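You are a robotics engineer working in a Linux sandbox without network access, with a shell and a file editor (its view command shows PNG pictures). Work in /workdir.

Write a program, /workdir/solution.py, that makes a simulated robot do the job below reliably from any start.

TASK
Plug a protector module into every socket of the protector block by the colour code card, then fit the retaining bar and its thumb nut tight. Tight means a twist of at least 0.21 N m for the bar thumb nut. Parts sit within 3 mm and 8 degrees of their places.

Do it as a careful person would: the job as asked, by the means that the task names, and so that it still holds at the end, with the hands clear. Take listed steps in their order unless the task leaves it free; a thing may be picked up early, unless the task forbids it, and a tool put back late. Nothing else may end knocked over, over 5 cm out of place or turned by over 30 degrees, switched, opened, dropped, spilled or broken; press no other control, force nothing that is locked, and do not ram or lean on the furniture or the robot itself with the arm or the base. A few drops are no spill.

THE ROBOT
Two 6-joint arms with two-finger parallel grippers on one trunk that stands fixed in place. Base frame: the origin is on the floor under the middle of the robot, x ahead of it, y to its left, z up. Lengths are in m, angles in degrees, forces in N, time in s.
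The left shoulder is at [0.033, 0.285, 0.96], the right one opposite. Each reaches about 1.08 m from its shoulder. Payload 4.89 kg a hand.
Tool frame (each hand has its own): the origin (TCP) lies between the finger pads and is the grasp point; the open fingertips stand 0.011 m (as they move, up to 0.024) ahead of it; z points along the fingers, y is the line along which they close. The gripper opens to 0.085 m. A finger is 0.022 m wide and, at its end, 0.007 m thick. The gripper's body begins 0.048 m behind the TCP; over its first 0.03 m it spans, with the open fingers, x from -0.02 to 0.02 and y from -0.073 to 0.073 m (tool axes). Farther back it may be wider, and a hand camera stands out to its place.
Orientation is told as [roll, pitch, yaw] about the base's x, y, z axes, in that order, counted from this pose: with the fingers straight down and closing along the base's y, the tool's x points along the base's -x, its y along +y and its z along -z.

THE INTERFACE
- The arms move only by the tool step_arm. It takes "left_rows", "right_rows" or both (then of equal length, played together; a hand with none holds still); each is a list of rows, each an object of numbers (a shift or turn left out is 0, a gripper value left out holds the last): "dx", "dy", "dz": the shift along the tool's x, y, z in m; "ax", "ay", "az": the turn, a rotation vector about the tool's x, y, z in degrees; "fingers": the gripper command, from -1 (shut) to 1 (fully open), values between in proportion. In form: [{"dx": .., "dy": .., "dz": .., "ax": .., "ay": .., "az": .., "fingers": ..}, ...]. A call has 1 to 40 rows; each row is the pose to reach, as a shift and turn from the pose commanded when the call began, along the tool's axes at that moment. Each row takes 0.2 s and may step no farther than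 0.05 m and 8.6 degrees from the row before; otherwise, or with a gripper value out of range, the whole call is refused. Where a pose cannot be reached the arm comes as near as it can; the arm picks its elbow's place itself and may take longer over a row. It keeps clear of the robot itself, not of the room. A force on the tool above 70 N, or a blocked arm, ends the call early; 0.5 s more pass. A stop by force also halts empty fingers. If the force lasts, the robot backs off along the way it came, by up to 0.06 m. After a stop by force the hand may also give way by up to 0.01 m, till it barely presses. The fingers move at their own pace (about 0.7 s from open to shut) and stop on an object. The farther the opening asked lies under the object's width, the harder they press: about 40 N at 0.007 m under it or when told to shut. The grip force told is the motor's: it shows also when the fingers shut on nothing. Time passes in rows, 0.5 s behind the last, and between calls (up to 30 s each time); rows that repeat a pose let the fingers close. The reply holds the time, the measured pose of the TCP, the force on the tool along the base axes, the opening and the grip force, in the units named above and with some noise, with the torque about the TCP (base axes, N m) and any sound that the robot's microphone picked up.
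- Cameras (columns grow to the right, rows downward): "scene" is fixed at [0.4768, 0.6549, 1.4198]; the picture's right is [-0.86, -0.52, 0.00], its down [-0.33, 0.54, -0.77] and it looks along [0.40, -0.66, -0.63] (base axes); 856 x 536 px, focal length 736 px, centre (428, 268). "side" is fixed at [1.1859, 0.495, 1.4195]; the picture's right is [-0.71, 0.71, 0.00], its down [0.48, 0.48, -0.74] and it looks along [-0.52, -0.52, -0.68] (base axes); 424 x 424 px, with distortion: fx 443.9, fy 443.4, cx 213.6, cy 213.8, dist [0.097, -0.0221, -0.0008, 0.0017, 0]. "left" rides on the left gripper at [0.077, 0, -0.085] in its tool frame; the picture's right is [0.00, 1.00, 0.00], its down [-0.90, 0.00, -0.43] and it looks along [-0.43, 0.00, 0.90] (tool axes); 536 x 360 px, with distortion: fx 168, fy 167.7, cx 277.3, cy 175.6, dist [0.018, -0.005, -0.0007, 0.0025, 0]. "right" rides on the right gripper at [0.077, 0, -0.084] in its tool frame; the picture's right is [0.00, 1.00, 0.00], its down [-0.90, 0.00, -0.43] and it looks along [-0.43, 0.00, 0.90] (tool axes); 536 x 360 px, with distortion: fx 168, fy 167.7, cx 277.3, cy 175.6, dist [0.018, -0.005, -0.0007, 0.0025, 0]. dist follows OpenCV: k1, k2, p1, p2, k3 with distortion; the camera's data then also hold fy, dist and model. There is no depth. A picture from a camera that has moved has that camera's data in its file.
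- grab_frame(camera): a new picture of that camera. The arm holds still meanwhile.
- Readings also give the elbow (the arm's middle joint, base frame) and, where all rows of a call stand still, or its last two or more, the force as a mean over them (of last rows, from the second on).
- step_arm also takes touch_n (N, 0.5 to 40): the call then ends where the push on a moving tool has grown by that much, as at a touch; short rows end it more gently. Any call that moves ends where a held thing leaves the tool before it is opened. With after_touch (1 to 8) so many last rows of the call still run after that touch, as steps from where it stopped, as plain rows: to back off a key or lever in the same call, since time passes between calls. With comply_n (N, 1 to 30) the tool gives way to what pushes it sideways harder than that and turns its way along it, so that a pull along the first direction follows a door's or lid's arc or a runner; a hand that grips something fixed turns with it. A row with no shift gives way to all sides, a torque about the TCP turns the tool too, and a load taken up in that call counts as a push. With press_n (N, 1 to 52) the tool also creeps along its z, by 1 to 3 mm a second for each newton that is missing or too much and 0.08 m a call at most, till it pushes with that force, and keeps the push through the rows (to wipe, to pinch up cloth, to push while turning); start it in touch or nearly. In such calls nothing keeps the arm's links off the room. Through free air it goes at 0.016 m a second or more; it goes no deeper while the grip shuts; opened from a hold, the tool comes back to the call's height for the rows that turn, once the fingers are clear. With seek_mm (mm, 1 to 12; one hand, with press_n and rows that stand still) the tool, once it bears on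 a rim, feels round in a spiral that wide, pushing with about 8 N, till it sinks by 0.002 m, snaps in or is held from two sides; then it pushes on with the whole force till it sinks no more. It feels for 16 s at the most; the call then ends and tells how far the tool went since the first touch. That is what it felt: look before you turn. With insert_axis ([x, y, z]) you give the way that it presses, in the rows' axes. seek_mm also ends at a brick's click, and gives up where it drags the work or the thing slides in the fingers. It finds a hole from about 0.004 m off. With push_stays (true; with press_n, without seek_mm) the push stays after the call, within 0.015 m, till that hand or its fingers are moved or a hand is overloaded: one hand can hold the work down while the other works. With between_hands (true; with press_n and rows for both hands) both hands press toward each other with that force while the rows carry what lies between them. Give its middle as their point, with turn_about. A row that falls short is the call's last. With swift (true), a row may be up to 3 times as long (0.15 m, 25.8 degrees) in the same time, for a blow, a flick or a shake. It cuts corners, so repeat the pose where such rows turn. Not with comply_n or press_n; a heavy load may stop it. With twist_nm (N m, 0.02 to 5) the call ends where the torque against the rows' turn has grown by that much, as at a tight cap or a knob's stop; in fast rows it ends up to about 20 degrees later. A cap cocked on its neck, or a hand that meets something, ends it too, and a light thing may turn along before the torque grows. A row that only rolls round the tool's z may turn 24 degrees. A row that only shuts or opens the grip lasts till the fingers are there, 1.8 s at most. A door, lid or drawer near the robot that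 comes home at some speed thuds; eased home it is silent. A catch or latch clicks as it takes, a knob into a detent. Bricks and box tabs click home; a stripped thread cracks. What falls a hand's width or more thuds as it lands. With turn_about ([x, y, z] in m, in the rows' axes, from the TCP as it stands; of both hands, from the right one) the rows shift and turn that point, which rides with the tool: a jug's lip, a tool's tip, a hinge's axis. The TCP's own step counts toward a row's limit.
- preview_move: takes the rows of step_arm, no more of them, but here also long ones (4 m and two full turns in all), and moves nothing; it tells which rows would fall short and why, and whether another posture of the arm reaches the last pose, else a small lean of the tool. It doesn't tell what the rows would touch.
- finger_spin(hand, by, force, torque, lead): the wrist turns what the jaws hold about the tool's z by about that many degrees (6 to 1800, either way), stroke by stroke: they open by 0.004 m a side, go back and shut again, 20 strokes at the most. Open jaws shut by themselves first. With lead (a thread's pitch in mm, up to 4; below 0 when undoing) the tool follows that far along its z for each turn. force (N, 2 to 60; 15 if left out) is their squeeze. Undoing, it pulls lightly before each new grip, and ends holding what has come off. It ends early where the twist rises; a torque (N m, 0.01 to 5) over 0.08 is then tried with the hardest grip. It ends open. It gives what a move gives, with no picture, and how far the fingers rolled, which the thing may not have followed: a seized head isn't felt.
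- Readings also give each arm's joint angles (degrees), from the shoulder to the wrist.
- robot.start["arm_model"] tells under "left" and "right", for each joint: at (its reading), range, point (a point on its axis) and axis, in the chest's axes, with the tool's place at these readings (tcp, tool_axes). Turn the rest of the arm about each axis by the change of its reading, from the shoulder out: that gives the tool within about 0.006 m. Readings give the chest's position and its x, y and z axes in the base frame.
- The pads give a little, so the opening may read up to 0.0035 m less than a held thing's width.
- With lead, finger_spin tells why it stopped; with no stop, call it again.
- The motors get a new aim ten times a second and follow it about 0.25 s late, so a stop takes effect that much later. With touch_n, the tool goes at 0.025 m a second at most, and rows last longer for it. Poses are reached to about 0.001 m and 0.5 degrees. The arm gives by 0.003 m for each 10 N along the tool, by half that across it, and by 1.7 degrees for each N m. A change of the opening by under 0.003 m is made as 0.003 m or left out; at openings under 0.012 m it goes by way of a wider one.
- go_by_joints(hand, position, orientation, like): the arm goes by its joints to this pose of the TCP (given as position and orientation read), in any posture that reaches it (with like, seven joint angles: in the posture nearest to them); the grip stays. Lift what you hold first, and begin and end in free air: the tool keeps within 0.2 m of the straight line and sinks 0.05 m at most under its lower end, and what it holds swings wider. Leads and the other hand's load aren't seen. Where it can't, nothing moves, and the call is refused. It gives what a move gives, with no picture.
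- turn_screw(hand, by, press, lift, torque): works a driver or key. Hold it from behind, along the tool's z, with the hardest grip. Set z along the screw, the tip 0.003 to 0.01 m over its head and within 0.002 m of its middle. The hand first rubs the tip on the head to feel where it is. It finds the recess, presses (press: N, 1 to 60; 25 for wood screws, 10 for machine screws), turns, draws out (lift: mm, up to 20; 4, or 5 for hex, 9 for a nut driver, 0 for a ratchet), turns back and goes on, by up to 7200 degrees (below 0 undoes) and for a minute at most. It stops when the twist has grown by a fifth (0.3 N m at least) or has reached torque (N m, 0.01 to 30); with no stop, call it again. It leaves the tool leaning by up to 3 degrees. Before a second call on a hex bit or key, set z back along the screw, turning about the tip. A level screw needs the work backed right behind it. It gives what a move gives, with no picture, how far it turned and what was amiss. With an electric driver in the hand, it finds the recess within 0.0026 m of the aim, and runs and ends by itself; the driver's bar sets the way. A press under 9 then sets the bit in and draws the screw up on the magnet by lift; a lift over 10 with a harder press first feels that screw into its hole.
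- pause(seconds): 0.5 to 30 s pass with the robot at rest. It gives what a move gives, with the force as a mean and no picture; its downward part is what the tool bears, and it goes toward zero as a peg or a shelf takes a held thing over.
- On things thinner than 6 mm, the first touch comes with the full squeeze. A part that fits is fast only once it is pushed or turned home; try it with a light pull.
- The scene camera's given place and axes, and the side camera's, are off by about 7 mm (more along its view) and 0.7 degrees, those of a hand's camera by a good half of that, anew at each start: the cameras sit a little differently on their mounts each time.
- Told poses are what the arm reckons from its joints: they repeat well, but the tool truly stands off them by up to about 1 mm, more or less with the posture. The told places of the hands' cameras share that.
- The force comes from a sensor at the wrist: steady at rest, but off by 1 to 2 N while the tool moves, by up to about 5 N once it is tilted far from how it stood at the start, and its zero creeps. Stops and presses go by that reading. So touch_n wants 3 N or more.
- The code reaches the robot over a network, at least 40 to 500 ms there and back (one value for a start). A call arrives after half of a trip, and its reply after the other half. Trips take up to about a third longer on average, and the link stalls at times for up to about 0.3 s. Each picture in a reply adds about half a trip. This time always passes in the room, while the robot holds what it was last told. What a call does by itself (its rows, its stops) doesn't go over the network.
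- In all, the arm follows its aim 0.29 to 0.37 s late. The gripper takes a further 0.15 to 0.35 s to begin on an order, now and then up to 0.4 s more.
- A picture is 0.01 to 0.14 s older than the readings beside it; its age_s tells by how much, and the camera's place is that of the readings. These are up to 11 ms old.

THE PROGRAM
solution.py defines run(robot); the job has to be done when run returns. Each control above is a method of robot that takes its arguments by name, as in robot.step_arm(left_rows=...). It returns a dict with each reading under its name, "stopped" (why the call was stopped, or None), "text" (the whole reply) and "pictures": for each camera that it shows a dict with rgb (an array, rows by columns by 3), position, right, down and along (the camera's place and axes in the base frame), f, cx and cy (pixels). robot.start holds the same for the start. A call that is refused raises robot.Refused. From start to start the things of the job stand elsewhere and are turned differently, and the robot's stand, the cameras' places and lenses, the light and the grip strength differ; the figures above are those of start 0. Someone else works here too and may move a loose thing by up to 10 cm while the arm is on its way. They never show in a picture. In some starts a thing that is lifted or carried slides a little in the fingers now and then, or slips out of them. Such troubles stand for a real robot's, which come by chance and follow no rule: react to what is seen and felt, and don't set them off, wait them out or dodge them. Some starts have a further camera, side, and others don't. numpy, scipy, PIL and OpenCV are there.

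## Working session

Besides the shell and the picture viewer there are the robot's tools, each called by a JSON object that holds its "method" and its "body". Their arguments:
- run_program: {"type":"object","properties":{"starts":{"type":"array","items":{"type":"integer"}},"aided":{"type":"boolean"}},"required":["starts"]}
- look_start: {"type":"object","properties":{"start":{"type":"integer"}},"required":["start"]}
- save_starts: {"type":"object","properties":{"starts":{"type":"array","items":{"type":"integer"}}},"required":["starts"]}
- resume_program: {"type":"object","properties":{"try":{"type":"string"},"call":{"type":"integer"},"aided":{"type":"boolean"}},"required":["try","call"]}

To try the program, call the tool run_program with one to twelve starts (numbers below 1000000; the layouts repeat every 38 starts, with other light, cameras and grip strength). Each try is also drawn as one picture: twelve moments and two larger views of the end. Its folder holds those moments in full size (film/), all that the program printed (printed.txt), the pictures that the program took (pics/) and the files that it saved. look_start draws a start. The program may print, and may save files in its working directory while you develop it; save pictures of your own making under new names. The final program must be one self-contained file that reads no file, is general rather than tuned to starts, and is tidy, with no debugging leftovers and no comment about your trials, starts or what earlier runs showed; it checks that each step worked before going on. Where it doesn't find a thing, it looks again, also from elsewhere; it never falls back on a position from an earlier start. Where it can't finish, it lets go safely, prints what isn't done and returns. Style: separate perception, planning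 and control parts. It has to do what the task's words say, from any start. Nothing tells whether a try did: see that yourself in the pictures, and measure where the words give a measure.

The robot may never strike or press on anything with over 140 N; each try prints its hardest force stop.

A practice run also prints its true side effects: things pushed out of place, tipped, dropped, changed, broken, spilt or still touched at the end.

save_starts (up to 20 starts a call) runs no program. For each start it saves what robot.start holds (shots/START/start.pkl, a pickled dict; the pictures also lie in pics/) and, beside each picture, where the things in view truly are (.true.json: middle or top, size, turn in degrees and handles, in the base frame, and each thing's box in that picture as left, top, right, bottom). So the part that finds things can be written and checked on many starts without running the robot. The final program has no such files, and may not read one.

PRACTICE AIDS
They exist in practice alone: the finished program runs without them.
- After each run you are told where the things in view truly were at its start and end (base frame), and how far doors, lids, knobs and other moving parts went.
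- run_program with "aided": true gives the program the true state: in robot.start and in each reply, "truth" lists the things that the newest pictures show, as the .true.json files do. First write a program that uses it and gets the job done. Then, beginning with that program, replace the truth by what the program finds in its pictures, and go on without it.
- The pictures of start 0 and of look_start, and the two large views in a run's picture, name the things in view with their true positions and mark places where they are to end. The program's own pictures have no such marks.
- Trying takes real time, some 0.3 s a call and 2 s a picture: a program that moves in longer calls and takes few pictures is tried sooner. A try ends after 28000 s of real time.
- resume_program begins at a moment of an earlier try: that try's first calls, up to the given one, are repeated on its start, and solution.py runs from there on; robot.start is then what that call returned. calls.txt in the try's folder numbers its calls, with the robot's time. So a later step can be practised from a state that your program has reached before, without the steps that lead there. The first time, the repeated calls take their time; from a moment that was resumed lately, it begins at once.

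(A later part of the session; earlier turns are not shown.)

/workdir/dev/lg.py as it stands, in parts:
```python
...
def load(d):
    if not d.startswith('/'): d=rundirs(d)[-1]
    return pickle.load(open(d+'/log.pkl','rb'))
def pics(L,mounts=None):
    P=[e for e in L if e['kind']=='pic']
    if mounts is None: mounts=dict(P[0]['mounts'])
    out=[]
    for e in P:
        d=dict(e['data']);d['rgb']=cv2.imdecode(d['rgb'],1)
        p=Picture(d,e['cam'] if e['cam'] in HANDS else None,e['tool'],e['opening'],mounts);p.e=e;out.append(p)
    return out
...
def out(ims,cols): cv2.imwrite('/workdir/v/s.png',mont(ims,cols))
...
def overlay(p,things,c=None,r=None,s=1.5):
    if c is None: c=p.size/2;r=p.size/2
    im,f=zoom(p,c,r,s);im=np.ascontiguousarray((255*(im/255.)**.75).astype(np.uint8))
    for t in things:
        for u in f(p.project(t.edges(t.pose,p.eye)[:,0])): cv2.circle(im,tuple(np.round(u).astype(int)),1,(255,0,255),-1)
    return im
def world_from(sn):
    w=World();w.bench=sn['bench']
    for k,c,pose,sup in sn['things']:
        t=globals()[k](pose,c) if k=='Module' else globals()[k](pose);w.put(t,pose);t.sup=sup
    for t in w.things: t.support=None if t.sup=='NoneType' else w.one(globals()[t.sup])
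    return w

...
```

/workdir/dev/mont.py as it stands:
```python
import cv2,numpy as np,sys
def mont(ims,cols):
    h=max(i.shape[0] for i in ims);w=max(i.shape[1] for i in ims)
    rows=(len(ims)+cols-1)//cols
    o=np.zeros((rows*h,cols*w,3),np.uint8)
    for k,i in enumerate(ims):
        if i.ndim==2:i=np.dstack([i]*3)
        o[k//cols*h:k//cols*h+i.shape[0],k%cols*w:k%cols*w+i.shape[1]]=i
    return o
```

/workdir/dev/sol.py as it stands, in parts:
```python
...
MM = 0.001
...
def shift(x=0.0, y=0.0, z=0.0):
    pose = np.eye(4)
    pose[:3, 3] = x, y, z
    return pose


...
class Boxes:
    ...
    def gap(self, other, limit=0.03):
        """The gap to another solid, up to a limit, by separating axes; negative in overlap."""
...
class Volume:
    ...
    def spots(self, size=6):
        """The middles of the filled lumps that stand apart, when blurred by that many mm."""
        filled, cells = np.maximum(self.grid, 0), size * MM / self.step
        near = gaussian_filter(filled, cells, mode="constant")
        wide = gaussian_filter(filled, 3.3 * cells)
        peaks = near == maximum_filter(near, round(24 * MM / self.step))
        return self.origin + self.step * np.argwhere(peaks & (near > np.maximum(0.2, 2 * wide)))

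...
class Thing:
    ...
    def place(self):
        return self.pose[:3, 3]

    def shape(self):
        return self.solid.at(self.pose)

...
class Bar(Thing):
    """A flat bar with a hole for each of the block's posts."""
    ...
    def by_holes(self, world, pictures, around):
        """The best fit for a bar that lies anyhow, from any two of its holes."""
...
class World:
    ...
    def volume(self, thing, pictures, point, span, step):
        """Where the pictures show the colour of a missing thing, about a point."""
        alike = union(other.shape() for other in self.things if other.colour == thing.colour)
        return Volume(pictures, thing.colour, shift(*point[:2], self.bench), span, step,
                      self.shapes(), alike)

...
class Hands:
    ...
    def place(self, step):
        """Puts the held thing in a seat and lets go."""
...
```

{"method": "run_program", "body": {"starts": [17,24,27,30,31,33,34,37,13,16,0,22], "aided": true}}

```text
start 17: the program ran to its end; ended at 1117 s after 420 calls; force stops 0; side effects: none; picture: runs/021_start17/film.png
truly, at the start (base frame, m): protector block middle [0.883, 0.105, 0.77], turned -90.0 degrees; retaining bar middle [1.007, -0.161, 0.753], turned -91.0 degrees; protector module middle [0.789, -0.022, 0.748], turned 153.0 degrees; protector module middle [0.883, -0.213, 0.768], turned -90.0 degrees; protector module middle [0.841, -0.129, 0.768], turned -90.0 degrees; protector module middle [0.883, -0.129, 0.768], turned -90.0 degrees; protector module middle [0.925, -0.171, 0.768], turned -90.0 degrees; protector module middle [0.801, -0.162, 0.748], turned -26.0 degrees; protector module middle [0.883, -0.171, 0.768], turned -90.0 degrees; protector module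 middle [0.841, -0.213, 0.768], turned -90.0 degrees; protector module middle [0.925, -0.213, 0.768], turned -90.0 degrees; protector module middle [0.94, -0.045, 0.748], turned -121.0 degrees; protector module middle [0.883, -0.087, 0.768], turned -90.0 degrees; protector module middle [0.925, -0.129, 0.768], turned -90.0 degrees; bar thumb nut middle [0.875, -0.29, 0.752], turned -70.0 degrees
truly, at the end (base frame, m): protector block middle [0.883, 0.105, 0.77], turned -90.0 degrees; retaining bar middle [0.883, 0.105, 0.788], turned 90.0 degrees; protector module middle [0.864, 0.156, 0.779], turned -90.0 degrees; protector module middle [0.864, 0.02, 0.779], turned -90.0 degrees; protector module middle [0.902, 0.19, 0.779], turned -90.0 degrees; protector module middle [0.864, 0.19, 0.779], turned -90.0 degrees; protector module middle [0.902, 0.054, 0.778], turned -90.0 degrees; protector module middle [0.902, 0.122, 0.779], turned 90.0 degrees; protector module middle [0.902, 0.088, 0.779], turned -90.0 degrees; protector module middle [0.864, 0.054, 0.779], turned -90.0 degrees; protector module middle [0.864, 0.122, 0.779], turned -90.0 degrees; protector module middle [0.902, 0.156, 0.779], turned -90.0 degrees; protector module middle [0.902, 0.02, 0.779], turned -90.0 degrees; protector module middle [0.864, 0.088, 0.779], turned -90.0 degrees; bar thumb nut middle [0.883, 0.105, 0.804], turned -104.0 degrees

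start 24: the program ran to its end; ended at 1231 s after 473 calls; force stops 0; side effects: none; picture: runs/021_start24/film.png
truly, at the start (base frame, m): protector block middle [0.883, 0.105, 0.77], turned -90.0 degrees; retaining bar middle [1.015, -0.173, 0.753], turned -89.0 degrees; protector module middle [0.805, -0.08, 0.754], turned 94.0 degrees; protector module middle [0.89, -0.199, 0.768], turned -88.0 degrees; protector module middle [0.845, -0.117, 0.768], turned -88.0 degrees; protector module middle [0.887, -0.115, 0.768], turned -88.0 degrees; protector module middle [0.93, -0.156, 0.768], turned -88.0 degrees; protector module middle [0.796, -0.189, 0.748], turned -4.0 degrees; protector module middle [0.888, -0.157, 0.768], turned -88.0 degrees; protector module middle [0.832, -0.241, 0.748], turned 62.0 degrees; protector module middle [0.932, -0.198, 0.768], turned -88.0 degrees; protector module middle [0.927, -0.072, 0.768], turned -88.0 degrees; protector module middle [0.885, -0.073, 0.768], turned -88.0 degrees; protector module middle [0.929, -0.114, 0.768], turned -88.0 degrees; bar thumb nut middle [0.861, -0.305, 0.752], turned 46.0 degrees; module holder middle [0.887, -0.136, 0.75], turned -88.0 degrees
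truly, at the end (base frame, m): protector block middle [0.883, 0.105, 0.77], turned -90.0 degrees; retaining bar middle [0.878, 0.01, 0.797], turned -91.0 degrees; protector module middle [0.902, 0.02, 0.779], turned -90.0 degrees; protector module middle [0.864, 0.02, 0.779], turned 90.0 degrees; protector module middle [0.864, 0.054, 0.779], turned -90.0 degrees; protector module middle [0.864, 0.19, 0.779], turned -90.0 degrees; protector module middle [0.902, 0.054, 0.779], turned -90.0 degrees; protector module middle [0.864, 0.156, 0.778], turned 90.0 degrees; protector module middle [0.902, 0.088, 0.779], turned -90.0 degrees; protector module middle [0.902, 0.122, 0.779], turned 90.0 degrees; protector module middle [0.864, 0.122, 0.779], turned -90.0 degrees; protector module middle [0.902, 0.156, 0.779], turned -90.0 degrees; protector module middle [0.902, 0.189, 0.779], turned -91.0 degrees; protector module middle [0.864, 0.088, 0.779], turned -90.0 degrees; bar thumb nut middle [0.911, -0.308, 0.752], turned 50.0 degrees
truly, parts that move: connector cap slides from 0 (shut) to 2 (open) mm: 0 at the start, 0 to 0 on the way, 0 at the end

start 27: the program ran to its end; ended at 1464 s after 479 calls; force stops 0; side effects: none; picture: runs/021_start27/film.png
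truly, at the start (base frame, m): protector block middle [0.883, 0.105, 0.77], turned -90.0 degrees; retaining bar middle [1.019, -0.172, 0.753], turned -90.0 degrees; protector module middle [0.803, -0.065, 0.748], turned -26.0 degrees; protector module middle [0.896, -0.231, 0.768], turned -91.0 degrees; protector module middle [0.855, -0.147, 0.768], turned -91.0 degrees; protector module middle [0.897, -0.147, 0.768], turned -91.0 degrees; protector module middle [0.939, -0.19, 0.768], turned -91.0 degrees; protector module middle [0.855, -0.189, 0.768], turned -91.0 degrees; protector module middle [0.897, -0.189, 0.768], turned -91.0 degrees; protector module middle [0.854, -0.231, 0.768], turned -91.0 degrees; protector module middle [0.938, -0.232, 0.768], turned -91.0 degrees; protector module middle [0.973, -0.043, 0.748], turned -174.0 degrees; protector module middle [0.933, -0.056, 0.75], turned -172.0 degrees; protector module middle [0.939, -0.148, 0.768], turned -91.0 degrees; bar thumb nut middle [0.898, -0.295, 0.752], turned -55.0 degrees
truly, at the end (base frame, m): protector block middle [0.883, 0.105, 0.77], turned -90.0 degrees; retaining bar middle [0.883, 0.104, 0.788], turned 90.0 degrees; protector module middle [0.902, 0.19, 0.778], turned -90.0 degrees; protector module middle [0.864, 0.02, 0.779], turned 90.0 degrees; protector module middle [0.864, 0.156, 0.779], turned -90.0 degrees; protector module middle [0.902, 0.088, 0.779], turned -90.0 degrees; protector module middle [0.902, 0.054, 0.779], turned -90.0 degrees; protector module middle [0.902, 0.02, 0.779], turned 90.0 degrees; protector module middle [0.864, 0.19, 0.779], turned -90.0 degrees; protector module middle [0.864, 0.054, 0.779], turned -90.0 degrees; protector module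 middle [0.864, 0.122, 0.779], turned -90.0 degrees; protector module middle [0.902, 0.156, 0.779], turned -89.0 degrees; protector module middle [0.902, 0.122, 0.779], turned 90.0 degrees; protector module middle [0.864, 0.088, 0.778], turned -90.0 degrees; bar thumb nut middle [0.883, 0.105, 0.804], turned -73.0 degrees

start 30: the program ran to its end; ended at 1281 s after 496 calls; force stops 0; side effects: none; picture: runs/021_start30/film.png
truly, at the start (base frame, m): protector block middle [0.863, 0.164, 0.77], turned 79.0 degrees; retaining bar middle [1.015, -0.095, 0.753], turned -88.0 degrees; protector module middle [0.806, -0.013, 0.748], turned -47.0 degrees; protector module middle [0.883, -0.163, 0.768], turned -90.0 degrees; protector module middle [0.841, -0.079, 0.768], turned -90.0 degrees; protector module middle [0.883, -0.079, 0.768], turned -90.0 degrees; protector module middle [0.925, -0.121, 0.768], turned -90.0 degrees; protector module middle [0.841, -0.121, 0.768], turned -90.0 degrees; protector module middle [0.883, -0.121, 0.768], turned -90.0 degrees; protector module middle [0.86, -0.214, 0.748], turned 57.0 degrees; protector module middle [0.947, -0.199, 0.748], turned 93.0 degrees; protector module middle [0.956, 0.002, 0.748], turned 91.0 degrees; protector module middle [0.883, -0.037, 0.768], turned -90.0 degrees; protector module middle [0.925, -0.079, 0.768], turned -90.0 degrees; bar thumb nut middle [0.854, -0.243, 0.752], turned -34.0 degrees; colour code card middle [1.006, 0.165, 0.79], turned -90.0 degrees
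truly, at the end (base frame, m): protector block middle [0.863, 0.164, 0.77], turned 79.0 degrees; retaining bar middle [0.863, 0.164, 0.788], turned -101.0 degrees; protector module middle [0.872, 0.11, 0.779], turned -101.0 degrees; protector module middle [0.835, 0.118, 0.779], turned -101.0 degrees; protector module middle [0.861, 0.251, 0.779], turned -101.0 degrees; protector module middle [0.848, 0.184, 0.779], turned 78.0 degrees; protector module middle [0.855, 0.218, 0.779], turned -101.0 degrees; protector module middle [0.828, 0.084, 0.778], turned 79.0 degrees; protector module middle [0.865, 0.077, 0.779], turned -101.0 degrees; protector module middle [0.841, 0.151, 0.778], turned -101.0 degrees; protector module middle [0.879, 0.143, 0.779], turned -101.0 degrees; protector module middle [0.885, 0.177, 0.779], turned 79.0 degrees; protector module middle [0.892, 0.21, 0.779], turned -102.0 degrees; protector module middle [0.899, 0.243, 0.779], turned -101.0 degrees; bar thumb nut middle [0.863, 0.164, 0.804], turned -64.0 degrees

start 31: the program ran to its end; ended at 1261 s after 481 calls; force stops 0; side effects: none; picture: runs/021_start31/film.png
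truly, at the start (base frame, m): protector block middle [0.883, 0.155, 0.77], turned -90.0 degrees; retaining bar middle [1.007, -0.124, 0.753], turned -91.0 degrees; protector module middle [0.851, -0.002, 0.748], turned 84.0 degrees; protector module middle [0.883, -0.163, 0.768], turned -90.0 degrees; protector module middle [0.841, -0.079, 0.768], turned -90.0 degrees; protector module middle [0.883, -0.079, 0.768], turned -90.0 degrees; protector module middle [0.925, -0.121, 0.768], turned -90.0 degrees; protector module middle [0.841, -0.121, 0.768], turned -90.0 degrees; protector module middle [0.883, -0.121, 0.768], turned -90.0 degrees; protector module middle [0.797, -0.205, 0.75], turned 109.0 degrees; protector module middle [0.961, -0.155, 0.748], turned 4.0 degrees; protector module middle [0.925, -0.037, 0.768], turned -90.0 degrees; protector module middle [0.883, -0.037, 0.768], turned -90.0 degrees; protector module middle [0.925, -0.079, 0.768], turned -90.0 degrees; bar thumb nut middle [0.853, -0.247, 0.752], turned -27.0 degrees; module holder middle [0.883, -0.1, 0.75], turned -90.0 degrees
truly, at the end (base frame, m): protector block middle [0.883, 0.155, 0.77], turned -90.0 degrees; retaining bar middle [0.883, 0.154, 0.788], turned -90.0 degrees; protector module middle [0.902, 0.07, 0.779], turned -90.0 degrees; protector module middle [0.864, 0.07, 0.779], turned -90.0 degrees; protector module middle [0.902, 0.24, 0.779], turned -90.0 degrees; protector module middle [0.864, 0.24, 0.779], turned -90.0 degrees; protector module middle [0.864, 0.172, 0.779], turned 90.0 degrees; protector module middle [0.864, 0.104, 0.779], turned -90.0 degrees; protector module middle [0.902, 0.138, 0.779], turned -90.0 degrees; protector module middle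 [0.902, 0.172, 0.779], turned -90.0 degrees; protector module middle [0.902, 0.104, 0.779], turned -90.0 degrees; protector module middle [0.902, 0.206, 0.779], turned -90.0 degrees; protector module middle [0.864, 0.206, 0.779], turned -90.0 degrees; protector module middle [0.864, 0.138, 0.779], turned -90.0 degrees; bar thumb nut middle [0.883, 0.155, 0.804], turned -58.0 degrees

start 33: the program ran to its end; ended at 1441 s after 530 calls; force stops 0; side effects: none; picture: runs/021_start33/film.png
truly, at the start (base frame, m): protector block middle [0.883, 0.105, 0.77], turned -90.0 degrees; retaining bar middle [1.011, -0.168, 0.753], turned -92.0 degrees; protector module middle [0.841, -0.087, 0.768], turned -90.0 degrees; protector module middle [0.883, -0.213, 0.768], turned -90.0 degrees; protector module middle [0.81, -0.124, 0.748], turned -2.0 degrees; protector module middle [0.883, -0.129, 0.768], turned -90.0 degrees; protector module middle [0.959, -0.175, 0.764], turned -123.0 degrees; protector module middle [0.806, -0.193, 0.748], turned 8.0 degrees; protector module middle [0.883, -0.171, 0.768], turned -90.0 degrees; protector module middle [0.8, -0.247, 0.748], turned 53.0 degrees; protector module middle [0.963, -0.235, 0.748], turned -12.0 degrees; protector module middle [0.957, -0.055, 0.748], turned -163.0 degrees; protector module middle [0.883, -0.087, 0.768], turned -90.0 degrees; protector module middle [0.925, -0.129, 0.768], turned -90.0 degrees; bar thumb nut middle [0.888, -0.288, 0.752], turned 143.0 degrees
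truly, at the end (base frame, m): protector block middle [0.883, 0.105, 0.77], turned -90.0 degrees; retaining bar middle [0.882, 0.105, 0.788], turned -90.0 degrees; protector module middle [0.902, 0.19, 0.779], turned -90.0 degrees; protector module middle [0.864, 0.02, 0.779], turned 90.0 degrees; protector module middle [0.902, 0.122, 0.779], turned 90.0 degrees; protector module middle [0.864, 0.19, 0.779], turned -90.0 degrees; protector module middle [0.864, 0.122, 0.779], turned -90.0 degrees; protector module middle [0.902, 0.02, 0.779], turned -90.0 degrees; protector module middle [0.902, 0.088, 0.779], turned -90.0 degrees; protector module middle [0.864, 0.156, 0.778], turned -90.0 degrees; protector module middle [0.902, 0.054, 0.779], turned -90.0 degrees; protector module middle [0.902, 0.156, 0.779], turned -90.0 degrees; protector module middle [0.864, 0.054, 0.779], turned -90.0 degrees; protector module middle [0.864, 0.088, 0.779], turned -90.0 degrees; bar thumb nut middle [0.883, 0.105, 0.804], turned -176.0 degrees

start 34: the program ran to its end; ended at 1181 s after 445 calls; force stops 0; side effects: none; picture: runs/021_start34/film.png
truly, at the start (base frame, m): protector block middle [0.883, 0.105, 0.77], turned -90.0 degrees; retaining bar middle [1.011, -0.165, 0.753], turned -85.0 degrees; protector module middle [0.841, -0.105, 0.768], turned -89.0 degrees; protector module middle [0.886, -0.23, 0.768], turned -89.0 degrees; protector module middle [0.789, -0.11, 0.748], turned -173.0 degrees; protector module middle [0.884, -0.146, 0.768], turned -89.0 degrees; protector module middle [0.927, -0.187, 0.768], turned -89.0 degrees; protector module middle [0.843, -0.189, 0.768], turned -89.0 degrees; protector module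 middle [0.885, -0.188, 0.768], turned -89.0 degrees; protector module middle [0.803, -0.209, 0.748], turned -12.0 degrees; protector module middle [0.928, -0.229, 0.768], turned -89.0 degrees; protector module middle [0.925, -0.103, 0.768], turned -89.0 degrees; protector module middle [0.883, -0.104, 0.768], turned -89.0 degrees; protector module middle [0.926, -0.145, 0.768], turned -89.0 degrees; bar thumb nut middle [0.863, -0.313, 0.752], turned 103.0 degrees
truly, at the end (base frame, m): protector block middle [0.883, 0.105, 0.77], turned -90.0 degrees; retaining bar middle [0.884, 0.104, 0.788], turned -90.0 degrees; protector module middle [0.902, 0.19, 0.779], turned -90.0 degrees; protector module middle [0.864, 0.02, 0.779], turned 90.0 degrees; protector module middle [0.864, 0.156, 0.779], turned -90.0 degrees; protector module middle [0.864, 0.19, 0.779], turned -90.0 degrees; protector module middle [0.902, 0.054, 0.779], turned -90.0 degrees; protector module middle [0.864, 0.054, 0.779], turned -90.0 degrees; protector module middle [0.902, 0.088, 0.779], turned -90.0 degrees; protector module middle [0.902, 0.122, 0.778], turned -90.0 degrees; protector module middle [0.864, 0.122, 0.779], turned -90.0 degrees; protector module middle [0.902, 0.156, 0.779], turned -90.0 degrees; protector module middle [0.902, 0.02, 0.778], turned -90.0 degrees; protector module middle [0.864, 0.088, 0.779], turned -90.0 degrees; bar thumb nut middle [0.883, 0.105, 0.804], turned 88.0 degrees

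start 37: the program ran to its end; ended at 1206 s after 466 calls; force stops 0; side effects: none; picture: runs/021_start37/film.png
truly, at the start (base frame, m): protector block middle [0.883, 0.155, 0.77], turned -90.0 degrees; retaining bar middle [1.012, -0.117, 0.753], turned -95.0 degrees; protector module middle [0.857, -0.019, 0.768], turned -92.0 degrees; protector module middle [0.896, -0.146, 0.768], turned -92.0 degrees; protector module middle [0.786, -0.046, 0.748], turned -45.0 degrees; protector module middle [0.898, -0.062, 0.768], turned -92.0 degrees; protector module middle [0.939, -0.105, 0.768], turned -92.0 degrees; protector module middle [0.801, -0.143, 0.748], turned -160.0 degrees; protector module middle [0.897, -0.104, 0.768], turned -92.0 degrees; protector module middle [0.854, -0.145, 0.768], turned -92.0 degrees; protector module middle [0.938, -0.147, 0.768], turned -92.0 degrees; protector module middle [0.941, -0.021, 0.768], turned -92.0 degrees; protector module middle [0.899, -0.02, 0.768], turned -92.0 degrees; protector module middle [0.94, -0.063, 0.768], turned -92.0 degrees; bar thumb nut middle [0.879, -0.235, 0.752], turned 177.0 degrees; module holder middle [0.898, -0.083, 0.75], turned -92.0 degrees
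truly, at the end (base frame, m): protector block middle [0.883, 0.155, 0.77], turned -90.0 degrees; retaining bar middle [0.883, 0.155, 0.788], turned -90.0 degrees; protector module middle [0.902, 0.24, 0.779], turned -90.0 degrees; protector module middle [0.864, 0.07, 0.779], turned -90.0 degrees; protector module middle [0.902, 0.172, 0.779], turned 90.0 degrees; protector module middle [0.864, 0.24, 0.779], turned -90.0 degrees; protector module middle [0.864, 0.172, 0.779], turned 90.0 degrees; protector module middle [0.902, 0.07, 0.779], turned -90.0 degrees; protector module middle [0.902, 0.138, 0.779], turned -90.0 degrees; protector module middle [0.864, 0.104, 0.778], turned -90.0 degrees; protector module middle [0.902, 0.104, 0.779], turned -90.0 degrees; protector module middle [0.902, 0.206, 0.778], turned -90.0 degrees; protector module middle [0.864, 0.206, 0.779], turned -90.0 degrees; protector module middle [0.864, 0.138, 0.779], turned -90.0 degrees; bar thumb nut middle [0.883, 0.155, 0.804], turned -171.0 degrees

start 13: the program ran to its end; ended at 1297 s after 505 calls; force stops 0; side effects: none; picture: runs/021_start13/film.png
truly, at the start (base frame, m): protector block middle [0.833, 0.155, 0.77], turned -90.0 degrees; retaining bar middle [0.965, -0.132, 0.753], turned -91.0 degrees; protector module middle [0.791, -0.037, 0.768], turned -90.0 degrees; protector module middle [0.833, -0.163, 0.768], turned -90.0 degrees; protector module middle [0.734, -0.057, 0.748], turned -68.0 degrees; protector module middle [0.833, -0.079, 0.768], turned -90.0 degrees; protector module middle [0.875, -0.121, 0.768], turned -90.0 degrees; protector module middle [0.791, -0.121, 0.768], turned -90.0 degrees; protector module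 middle [0.833, -0.121, 0.768], turned -90.0 degrees; protector module middle [0.747, -0.183, 0.748], turned -12.0 degrees; protector module middle [0.873, -0.21, 0.748], turned 139.0 degrees; protector module middle [0.91, -0.001, 0.748], turned -116.0 degrees; protector module middle [0.833, -0.037, 0.768], turned -90.0 degrees; protector module middle [0.875, -0.079, 0.768], turned -90.0 degrees; bar thumb nut middle [0.862, -0.247, 0.752], turned -31.0 degrees; colour code card middle [0.956, 0.165, 0.79], turned -90.0 degrees
truly, at the end (base frame, m): protector block middle [0.834, 0.228, 0.77], turned -89.0 degrees; retaining bar middle [0.834, 0.228, 0.788], turned -89.0 degrees; protector module middle [0.852, 0.313, 0.779], turned -89.0 degrees; protector module middle [0.817, 0.143, 0.779], turned 91.0 degrees; protector module middle [0.816, 0.176, 0.778], turned 91.0 degrees; protector module middle [0.814, 0.312, 0.778], turned -89.0 degrees; protector module middle [0.815, 0.244, 0.779], turned -89.0 degrees; protector module middle [0.853, 0.245, 0.779], turned 91.0 degrees; protector module middle [0.854, 0.211, 0.779], turned -89.0 degrees; protector module middle [0.855, 0.143, 0.779], turned 91.0 degrees; protector module middle [0.854, 0.177, 0.779], turned -89.0 degrees; protector module middle [0.815, 0.21, 0.779], turned -89.0 degrees; protector module middle [0.814, 0.278, 0.778], turned -89.0 degrees; protector module middle [0.852, 0.279, 0.779], turned -89.0 degrees; bar thumb nut middle [0.834, 0.228, 0.804], turned 126.0 degrees

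start 16: the program ran to its end; ended at 1281 s after 465 calls; force stops 0; side effects: none; picture: runs/021_start16/film.png
truly, at the start (base frame, m): protector block middle [0.833, 0.205, 0.77], turned -90.0 degrees; retaining bar middle [0.954, -0.07, 0.753], turned -89.0 degrees; protector module middle [0.76, 0.042, 0.748], turned 174.0 degrees; protector module middle [0.833, -0.113, 0.768], turned -90.0 degrees; protector module middle [0.791, -0.029, 0.768], turned -90.0 degrees; protector module middle [0.833, -0.029, 0.768], turned -90.0 degrees; protector module middle [0.875, -0.071, 0.768], turned -90.0 degrees; protector module middle [0.791, -0.071, 0.768], turned -90.0 degrees; protector module middle [0.833, -0.071, 0.768], turned -90.0 degrees; protector module middle [0.791, -0.113, 0.768], turned -90.0 degrees; protector module middle [0.912, -0.111, 0.748], turned 3.0 degrees; protector module middle [0.875, 0.013, 0.768], turned -90.0 degrees; protector module middle [0.833, 0.013, 0.768], turned -90.0 degrees; protector module middle [0.875, -0.029, 0.768], turned -90.0 degrees; bar thumb nut middle [0.819, -0.167, 0.752], turned -173.0 degrees; module holder middle [0.833, -0.05, 0.75], turned -90.0 degrees
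truly, at the end (base frame, m): protector block middle [0.833, 0.205, 0.77], turned -90.0 degrees; retaining bar middle [0.834, 0.205, 0.788], turned -90.0 degrees; protector module middle [0.852, 0.12, 0.778], turned 90.0 degrees; protector module middle [0.814, 0.12, 0.779], turned 89.0 degrees; protector module middle [0.852, 0.29, 0.779], turned -90.0 degrees; protector module middle [0.814, 0.29, 0.779], turned -90.0 degrees; protector module middle [0.814, 0.222, 0.779], turned 90.0 degrees; protector module middle [0.814, 0.256, 0.778], turned -90.0 degrees; protector module middle [0.852, 0.188, 0.779], turned -90.0 degrees; protector module middle [0.852, 0.222, 0.778], turned 90.0 degrees; protector module middle [0.852, 0.154, 0.779], turned 90.0 degrees; protector module middle [0.852, 0.256, 0.779], turned -90.0 degrees; protector module middle [0.814, 0.154, 0.779], turned -90.0 degrees; protector module middle [0.814, 0.188, 0.778], turned -90.0 degrees; bar thumb nut middle [0.833, 0.205, 0.804], turned 170.0 degrees

start 0: the program ran to its end; ended at 1309 s after 452 calls; force stops 0; side effects: none; picture: runs/021_start0/film.png
truly, at the start (base frame, m): protector block middle [0.783, 0.155, 0.77], turned -90.0 degrees; retaining bar middle [0.917, -0.089, 0.753], turned -90.0 degrees; protector module middle [0.699, -0.012, 0.748], turned 179.0 degrees; protector module middle [0.783, -0.163, 0.768], turned -90.0 degrees; protector module middle [0.704, -0.111, 0.748], turned -9.0 degrees; protector module middle [0.783, -0.079, 0.768], turned -90.0 degrees; protector module middle [0.825, -0.121, 0.768], turned -90.0 degrees; protector module middle [0.741, -0.121, 0.768], turned -90.0 degrees; protector module middle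 [0.783, -0.121, 0.768], turned -90.0 degrees; protector module middle [0.741, -0.163, 0.768], turned -90.0 degrees; protector module middle [0.868, -0.146, 0.748], turned -17.0 degrees; protector module middle [0.857, 0.0, 0.748], turned -148.0 degrees; protector module middle [0.783, -0.037, 0.768], turned -90.0 degrees; protector module middle [0.825, -0.079, 0.768], turned -90.0 degrees; bar thumb nut middle [0.806, -0.239, 0.752], turned 76.0 degrees; module holder middle [0.783, -0.1, 0.75], turned -90.0 degrees
truly, at the end (base frame, m): protector block middle [0.783, 0.155, 0.77], turned -90.0 degrees; retaining bar middle [0.783, 0.155, 0.788], turned 90.0 degrees; protector module middle [0.802, 0.172, 0.779], turned 90.0 degrees; protector module middle [0.764, 0.07, 0.779], turned -91.0 degrees; protector module middle [0.802, 0.07, 0.778], turned 90.0 degrees; protector module middle [0.764, 0.24, 0.779], turned -90.0 degrees; protector module middle [0.802, 0.104, 0.779], turned 90.0 degrees; protector module middle [0.764, 0.206, 0.778], turned -90.0 degrees; protector module middle [0.802, 0.138, 0.779], turned -90.0 degrees; protector module middle [0.764, 0.104, 0.779], turned -90.0 degrees; protector module middle [0.764, 0.172, 0.778], turned -90.0 degrees; protector module middle [0.764, 0.138, 0.779], turned -90.0 degrees; protector module middle [0.802, 0.24, 0.779], turned -90.0 degrees; protector module middle [0.802, 0.206, 0.779], turned -90.0 degrees; bar thumb nut middle [0.783, 0.155, 0.804], turned 101.0 degrees

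start 22: the program ran to its end; ended at 1403 s after 464 calls; force stops 1, the hardest at 70 N; side effects: none; picture: runs/021_start22/film.png
truly, at the start (base frame, m): protector block middle [0.733, 0.055, 0.77], turned -90.0 degrees; retaining bar middle [0.863, -0.206, 0.753], turned -96.0 degrees; protector module middle [0.633, -0.077, 0.748], turned -52.0 degrees; protector module middle [0.733, -0.263, 0.768], turned -90.0 degrees; protector module middle [0.691, -0.179, 0.768], turned -90.0 degrees; protector module middle [0.733, -0.179, 0.768], turned -90.0 degrees; protector module middle [0.775, -0.221, 0.768], turned -90.0 degrees; protector module middle [0.653, -0.209, 0.748], turned 170.0 degrees; protector module middle [0.733, -0.221, 0.768], turned -90.0 degrees; protector module middle [0.64, -0.285, 0.748], turned -142.0 degrees; protector module middle [0.775, -0.263, 0.768], turned -90.0 degrees; protector module middle [0.794, -0.1, 0.748], turned -87.0 degrees; protector module middle [0.71, -0.095, 0.748], turned 120.0 degrees; protector module middle [0.775, -0.179, 0.768], turned -90.0 degrees; bar thumb nut middle [0.732, -0.322, 0.752], turned 116.0 degrees; module holder middle [0.733, -0.2, 0.75], turned -90.0 degrees
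truly, at the end (base frame, m): protector block middle [0.733, 0.055, 0.77], turned -90.0 degrees; retaining bar middle [0.733, 0.056, 0.788], turned -90.0 degrees; protector module middle [0.714, 0.106, 0.778], turned -90.0 degrees; protector module middle [0.752, 0.106, 0.779], turned -90.0 degrees; protector module middle [0.752, 0.14, 0.779], turned -89.0 degrees; protector module middle [0.752, 0.038, 0.779], turned 90.0 degrees; protector module middle [0.714, 0.072, 0.779], turned 90.0 degrees; protector module middle [0.714, 0.004, 0.778], turned 90.0 degrees; protector module middle [0.714, 0.14, 0.779], turned -90.0 degrees; protector module middle [0.752, 0.072, 0.779], turned 90.0 degrees; protector module middle [0.752, 0.004, 0.779], turned -90.0 degrees; protector module middle [0.714, 0.038, 0.778], turned -90.0 degrees; protector module middle [0.752, -0.03, 0.779], turned 90.0 degrees; protector module middle [0.714, -0.03, 0.779], turned -90.0 degrees; bar thumb nut middle [0.733, 0.055, 0.804], turned 80.0 degrees; module holder middle [0.732, -0.2, 0.75], turned -91.0 degrees
```

```bash
cd /workdir; for d in runs/021_*; do echo "== $d"; grep -E "INJECT|Trying|Done|Not done" $d/out.txt | grep -v "bar slipped" | cut -c1-75 | sed 's/retaining bar//' | tr '\n' ';'; echo "slips: $(grep -c 'bar slipped' $d/out.txt)"; done; tail -32 runs/021_start24/out.txt | head -16 | cut -c1-170
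```

```text
== runs/021_start0
INJECT line_up 1  end [-0.   -0.24  0.07] block [0.78 0.15 0.7;INJECT arrive 4  end [-0.    0.02  0.07] block [0.78 0.15 0.77;INJECT arrive 3  end [ 0.   -0.01  0.07] block [0.78 0.15 0.77;INJECT arrive 3  end [ 0.   -0.01  0.07] block [0.78 0.15 0.77;Done: every socket has its module, the bar is on and the thumb nut is tight;slips: 4
== runs/021_start13
INJECT line_up 2  end [-0.   -0.29  0.07] block [0.83 0.15 0.7;INJECT arrive 6  end [-0.    0.02  0.07] block [0.83 0.15 0.76;INJECT arrive 1  end [ 0.02 -0.12  0.07] block [0.83 0.15 0.76;INJECT arrive 4  end [ 0.   -0.02  0.07] block [0.83 0.15 0.76;Trying again: the protector block is not where it was.;Trying again: the thumb nut is not where it was.;Done: every socket has its module, the bar is on and the thumb nut is tight;slips: 4
== runs/021_start16
Trying again: the black module slipped out of the left hand.;Trying again: the green module slipped out of the right hand.;INJECT arrive 3  end [ 0.   -0.03  0.07] block [0.83 0.2  0.76;INJECT arrive 4  end [ 0.   -0.01  0.07] block [0.83 0.2  0.76;INJECT arrive 0  end [ 0.02 -0.14  0.07] block [0.83 0.2  0.76;INJECT arrive 5  end [0.   0.01 0.07] block [0.83 0.2  0.76];Done: every socket has its module, the bar is on and the thumb nut is tight;slips: 4
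== runs/021_start17
INJECT arrive 1  end [ 0.01 -0.08  0.07] block [0.88 0.1  0.77;INJECT arrive 5  end [ 0.   -0.01  0.07] block [0.88 0.1  0.77;Done: every socket has its module, the bar is on and the thumb nut is tight;slips: 2
== runs/021_start22
Trying again: the right hand has no room for the black module.;INJECT arrive 4  end [-0.    0.    0.07] block [0.73 0.06 0.76;INJECT line_up 1  end [-0.   -0.07  0.07] block [0.73 0.06 0.7;INJECT arrive 1  end [ 0.01 -0.07  0.07] block [0.73 0.06 0.76;INJECT arrive 2  end [ 0.   -0.03  0.07] block [0.73 0.06 0.76;Done: every socket has its module, the bar is on and the thumb nut is tight;slips: 5
== runs/021_start24
INJECT arrive 3  end [ 0.   -0.02  0.07] block [0.88 0.1  0.76;INJECT arrive 0  end [0.   0.01 0.07] block [0.88 0.1  0.76];INJECT arrive 4  end [ 0.   -0.01  0.07] block [0.88 0.1  0.76;INJECT arrive 0  end [0.   0.01 0.07] block [0.88 0.1  0.76];Not done: fitting the , tightening the thumb nut (Impasse: not;slips: 4
== runs/021_start27
Trying again: the right hand missed the black module.;INJECT arrive 5  end [-0.   -0.02  0.07] block [0.88 0.1  0.77;INJECT arrive 0  end [ 0.   -0.    0.07] block [0.88 0.1  0.77;INJECT arrive 1  end [ 0.01 -0.08  0.07] block [0.88 0.1  0.77;INJECT arrive 0  end [ 0.01 -0.13  0.07] block [0.88 0.1  0.77;Done: every socket has its module, the bar is on and the thumb nut is tight;slips: 4
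== runs/021_start30
INJECT arrive 3  end [-0.   -0.02  0.07] block [0.86 0.16 0.76;INJECT arrive 0  end [-0.   -0.01  0.07] block [0.86 0.16 0.76;INJECT arrive 2  end [-0.   -0.02  0.07] block [0.86 0.16 0.76;INJECT arrive 2  end [ 0.   -0.02  0.07] block [0.86 0.16 0.76;Done: every socket has its module, the bar is on and the thumb nut is tight;slips: 4
== runs/021_start31
INJECT arrive 3  end [ 0.   -0.03  0.07] block [0.88 0.15 0.77;INJECT arrive 2  end [-0.    0.01  0.07] block [0.88 0.15 0.77;INJECT arrive 2  end [ 0.01 -0.05  0.07] block [0.88 0.15 0.77;Trying again: the left hand has no room for the .;Done: every socket has its module, the bar is on and the thumb nut is tight;slips: 3
== runs/021_start33
INJECT arrive 0  end [ 0.01 -0.12  0.07] block [0.88 0.1  0.76;INJECT arrive 4  end [0.   0.01 0.07] block [0.88 0.1  0.76];INJECT line_up 0  end [-0.   -0.27  0.07] block [0.88 0.1  0.7;INJECT line_up 1  end [-0.   -0.27  0.07] block [0.88 0.1  0.7;Done: every socket has its module, the bar is on and the thumb nut is tight;slips: 4
== runs/021_start34
INJECT arrive 2  end [ 0.   -0.05  0.07] block [0.88 0.1  0.76;INJECT arrive 1  end [0.   0.01 0.07] block [0.88 0.1  0.76];INJECT arrive 0  end [ 0.02 -0.12  0.07] block [0.88 0.1  0.76;Done: every socket has its module, the bar is on and the thumb nut is tight;slips: 3
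== runs/021_start37
INJECT arrive 1  end [ 0.01 -0.09  0.07] block [0.88 0.15 0.76;INJECT line_up 0  end [-0.   -0.21  0.07] block [0.88 0.15 0.7;INJECT arrive 1  end [ 0.01 -0.02  0.07] block [0.88 0.15 0.76;INJECT arrive 3  end [-0.    0.01  0.07] block [0.88 0.15 0.76;Done: every socket has its module, the bar is on and the thumb nut is tight;slips: 4
INJECT arrive 4 retaining bar end [ 0.   -0.01  0.07] block [0.88 0.1  0.76]
   #390 rm>place>arrive>travel>glide>follow>play the held thing left the tool {}
Trying again: the retaining bar slipped out of the right hand.
 #399 t997 route retaining bar [ 0.9  -0.01  0.8 ] L:end+24>block
   #402 t1013 confirm retaining bar 0.88/101 moved [ 0.9  0.3  0.3  0.  -0.  -0.1] err(0.4 -0.7 0.4 -0.0° tilt 17)
   #406 t1020 closed in retaining bar 0.2
   #407 t1022 took retaining bar 0.4 err(0.4 -0.7 0.4 -0.0° tilt 17)
   #409 t1024 held retaining bar 0.77/85 moved [ 0.4  0.4  0.8  0.   0.5 -0.2] err(0.1 -0.7 0.9 -0.0° tilt 17)
 #409 t1024 route retaining bar [ 0.9  -0.01  0.84]>block
INJECT arrive 0 retaining bar end [0.   0.01 0.07] block [0.88 0.1  0.76]
   #411 rm>place>arrive>travel>glide>follow>play the held thing left the tool {}
Trying again: the retaining bar slipped out of the left hand.
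 #442 t1123 route None
 #472 t1221 route None
Not done: fitting the retaining bar, tightening the thumb nut (Impasse: not found or out of reach: retaining bar).
   #472 t1221 traceback Traceback (most recent call last):
```

```bash
cd /workdir && grep -B3 -A3 "not where" runs/021_start13/out.txt | cut -c1-170; grep -B3 -A3 "force" runs/021_start22/out.txt | cut -c1-200; cd dev; cat > b2.py <<'EOF'
from lg import *
L=load('021_start24');M=[e for e in L if e['kind']=='pic'][-1]['mounts'];P=[p for p in pics(L,M) if p.e['n']>411][:4];w=world_from(P[0].e['world'])
bar=Bar(P[0].e['world']['missing'][0][2]);w.missing=[bar]
print([t for t in P[0].e['truth'] if t['name']=='retaining bar'])
around=shift(*bar.place[:2],w.bench)
print(w.volume(bar,P,around[:3,3],.44,2.5*MM).spots(1.5))
f=bar.by_holes(w,P,around);print(f.score,f.count,f.pose)
bar.pose=f.pose
print([(t.name,round(t.shape().gap(bar.shape())*1000,1)) for t in w.things if not isinstance(t,Module)])
out([overlay(p,[],s=1.6) for p in P],2)
EOF
python b2.py
```

```text
   #399 t897 held retaining bar 0.71/75 moved [ 0.4  0.   0.1  0.  -0.3 -0. ] err(-0.6 -0.5 -0.1 -0.1° tilt 180)
 #399 t897 route retaining bar [ 0.85 -0.02  0.81]>block
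   #402 t900 confirm protector block 0.48/172 moved [-6.3  2.1  0.   0.   0.   1.1] err(1.2 -67.3 0.4 0.0° tilt 0)
Trying again: the protector block is not where it was.
 #410 t909 route retaining bar [0.91 0.18 0.89]>shelf L:end>block
   #412 t914 confirm module holder 0.90/162 moved [-0.7  0.1  0.   0.   0.  -0. ] err(-0.1 0.9 0.4 0.2° tilt 0)
   #415 t919 sunk retaining bar 0.4  (0, 0) err(-0.2 0.3 0.8 0.6° tilt 180)
--
   #437 t956 inspected retaining bar 0.90/231 moved [ 0.2 -0.2 -0.3 -0.4 -0.1  0.3] err(0.1 -0.4 0.1 0.5° tilt 180) 1.0
 #437 t956 route thumb nut [ 0.86 -0.25  0.74] R:head-30>block
   #440 t964 confirm thumb nut 0.08/76 moved [-12.2   2.7   0.    0.    0.   -0.1] err(22.0 1.4 -1.1 -38.1° tilt 90)
Trying again: the thumb nut is not where it was.
   #459 t1009 studied thumb nut 0.78/579 moved [-25.8  -8.1  13.5 -96.6  42.   94.1] err(0.5 0.4 0.1 7.7° tilt 90) 7
 #459 t1009 route thumb nut [ 0.84 -0.25  0.75] R:hub L:head-10>block
   #461 t1021 confirm thumb nut 0.83/104 moved [-0.   0.2  0.1  0.6  0.  -0. ] err(0.4 0.4 0.1 7.1° tilt 90)
 #47 t146 route black module [ 0.69 -0.18  0.8 ]>S1
   #49 t150 confirm protector block 0.74/148 moved [0.3 1.5 0.  0.  0.  0.3] err(0.9 0.3 0.1 0.5° tilt 0)
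   #49 t150 held black module 0.90/19 moved [ 0.   0.   0.1  0.   0.5 -0. ] err(0.1 -0.5 0.8 0.2° tilt 0)
   #51 erform>place>insert>lower>feel>feel>play stopped in row 12 (left hand): the force on the tool passed its limit at 70 N (the readings are from after the stop); the commanded pose is now the meas
   #51 t157 sunk black module 0.2 snap (0, 0) err(0.2 -0.5 -0.2 -0.3° tilt 0)
 #53 t160 route blue module [ 0.73 -0.26  0.75] R:handle>S2
   #56 t169 confirm module holder 0.86/319 moved [-0.7 -0.9  0.   0.   0.   0.2] err(-1.1 0.3 0.1 0.2° tilt 0)
[{'name': 'retaining bar', 'centre': [0.878, 0.01, 0.797], 'size': [0.25, 0.028, 0.006], 'yaw': -91.0, 'tilt': 63, 'foot_top_z': [0.773, 0.821]}]
[]
0.0 0 [[ 0.006 -1.     0.002  0.884]
 [ 1.     0.006  0.001  0.117]
 [-0.001  0.002  1.     0.835]
 [ 0.     0.     0.     1.   ]]
[('protector block', 30.0), ('colour code card', 30.0), ('module holder', 30.0), ('thumb nut', 30.0), ("bar's rest", 30.0)]
```

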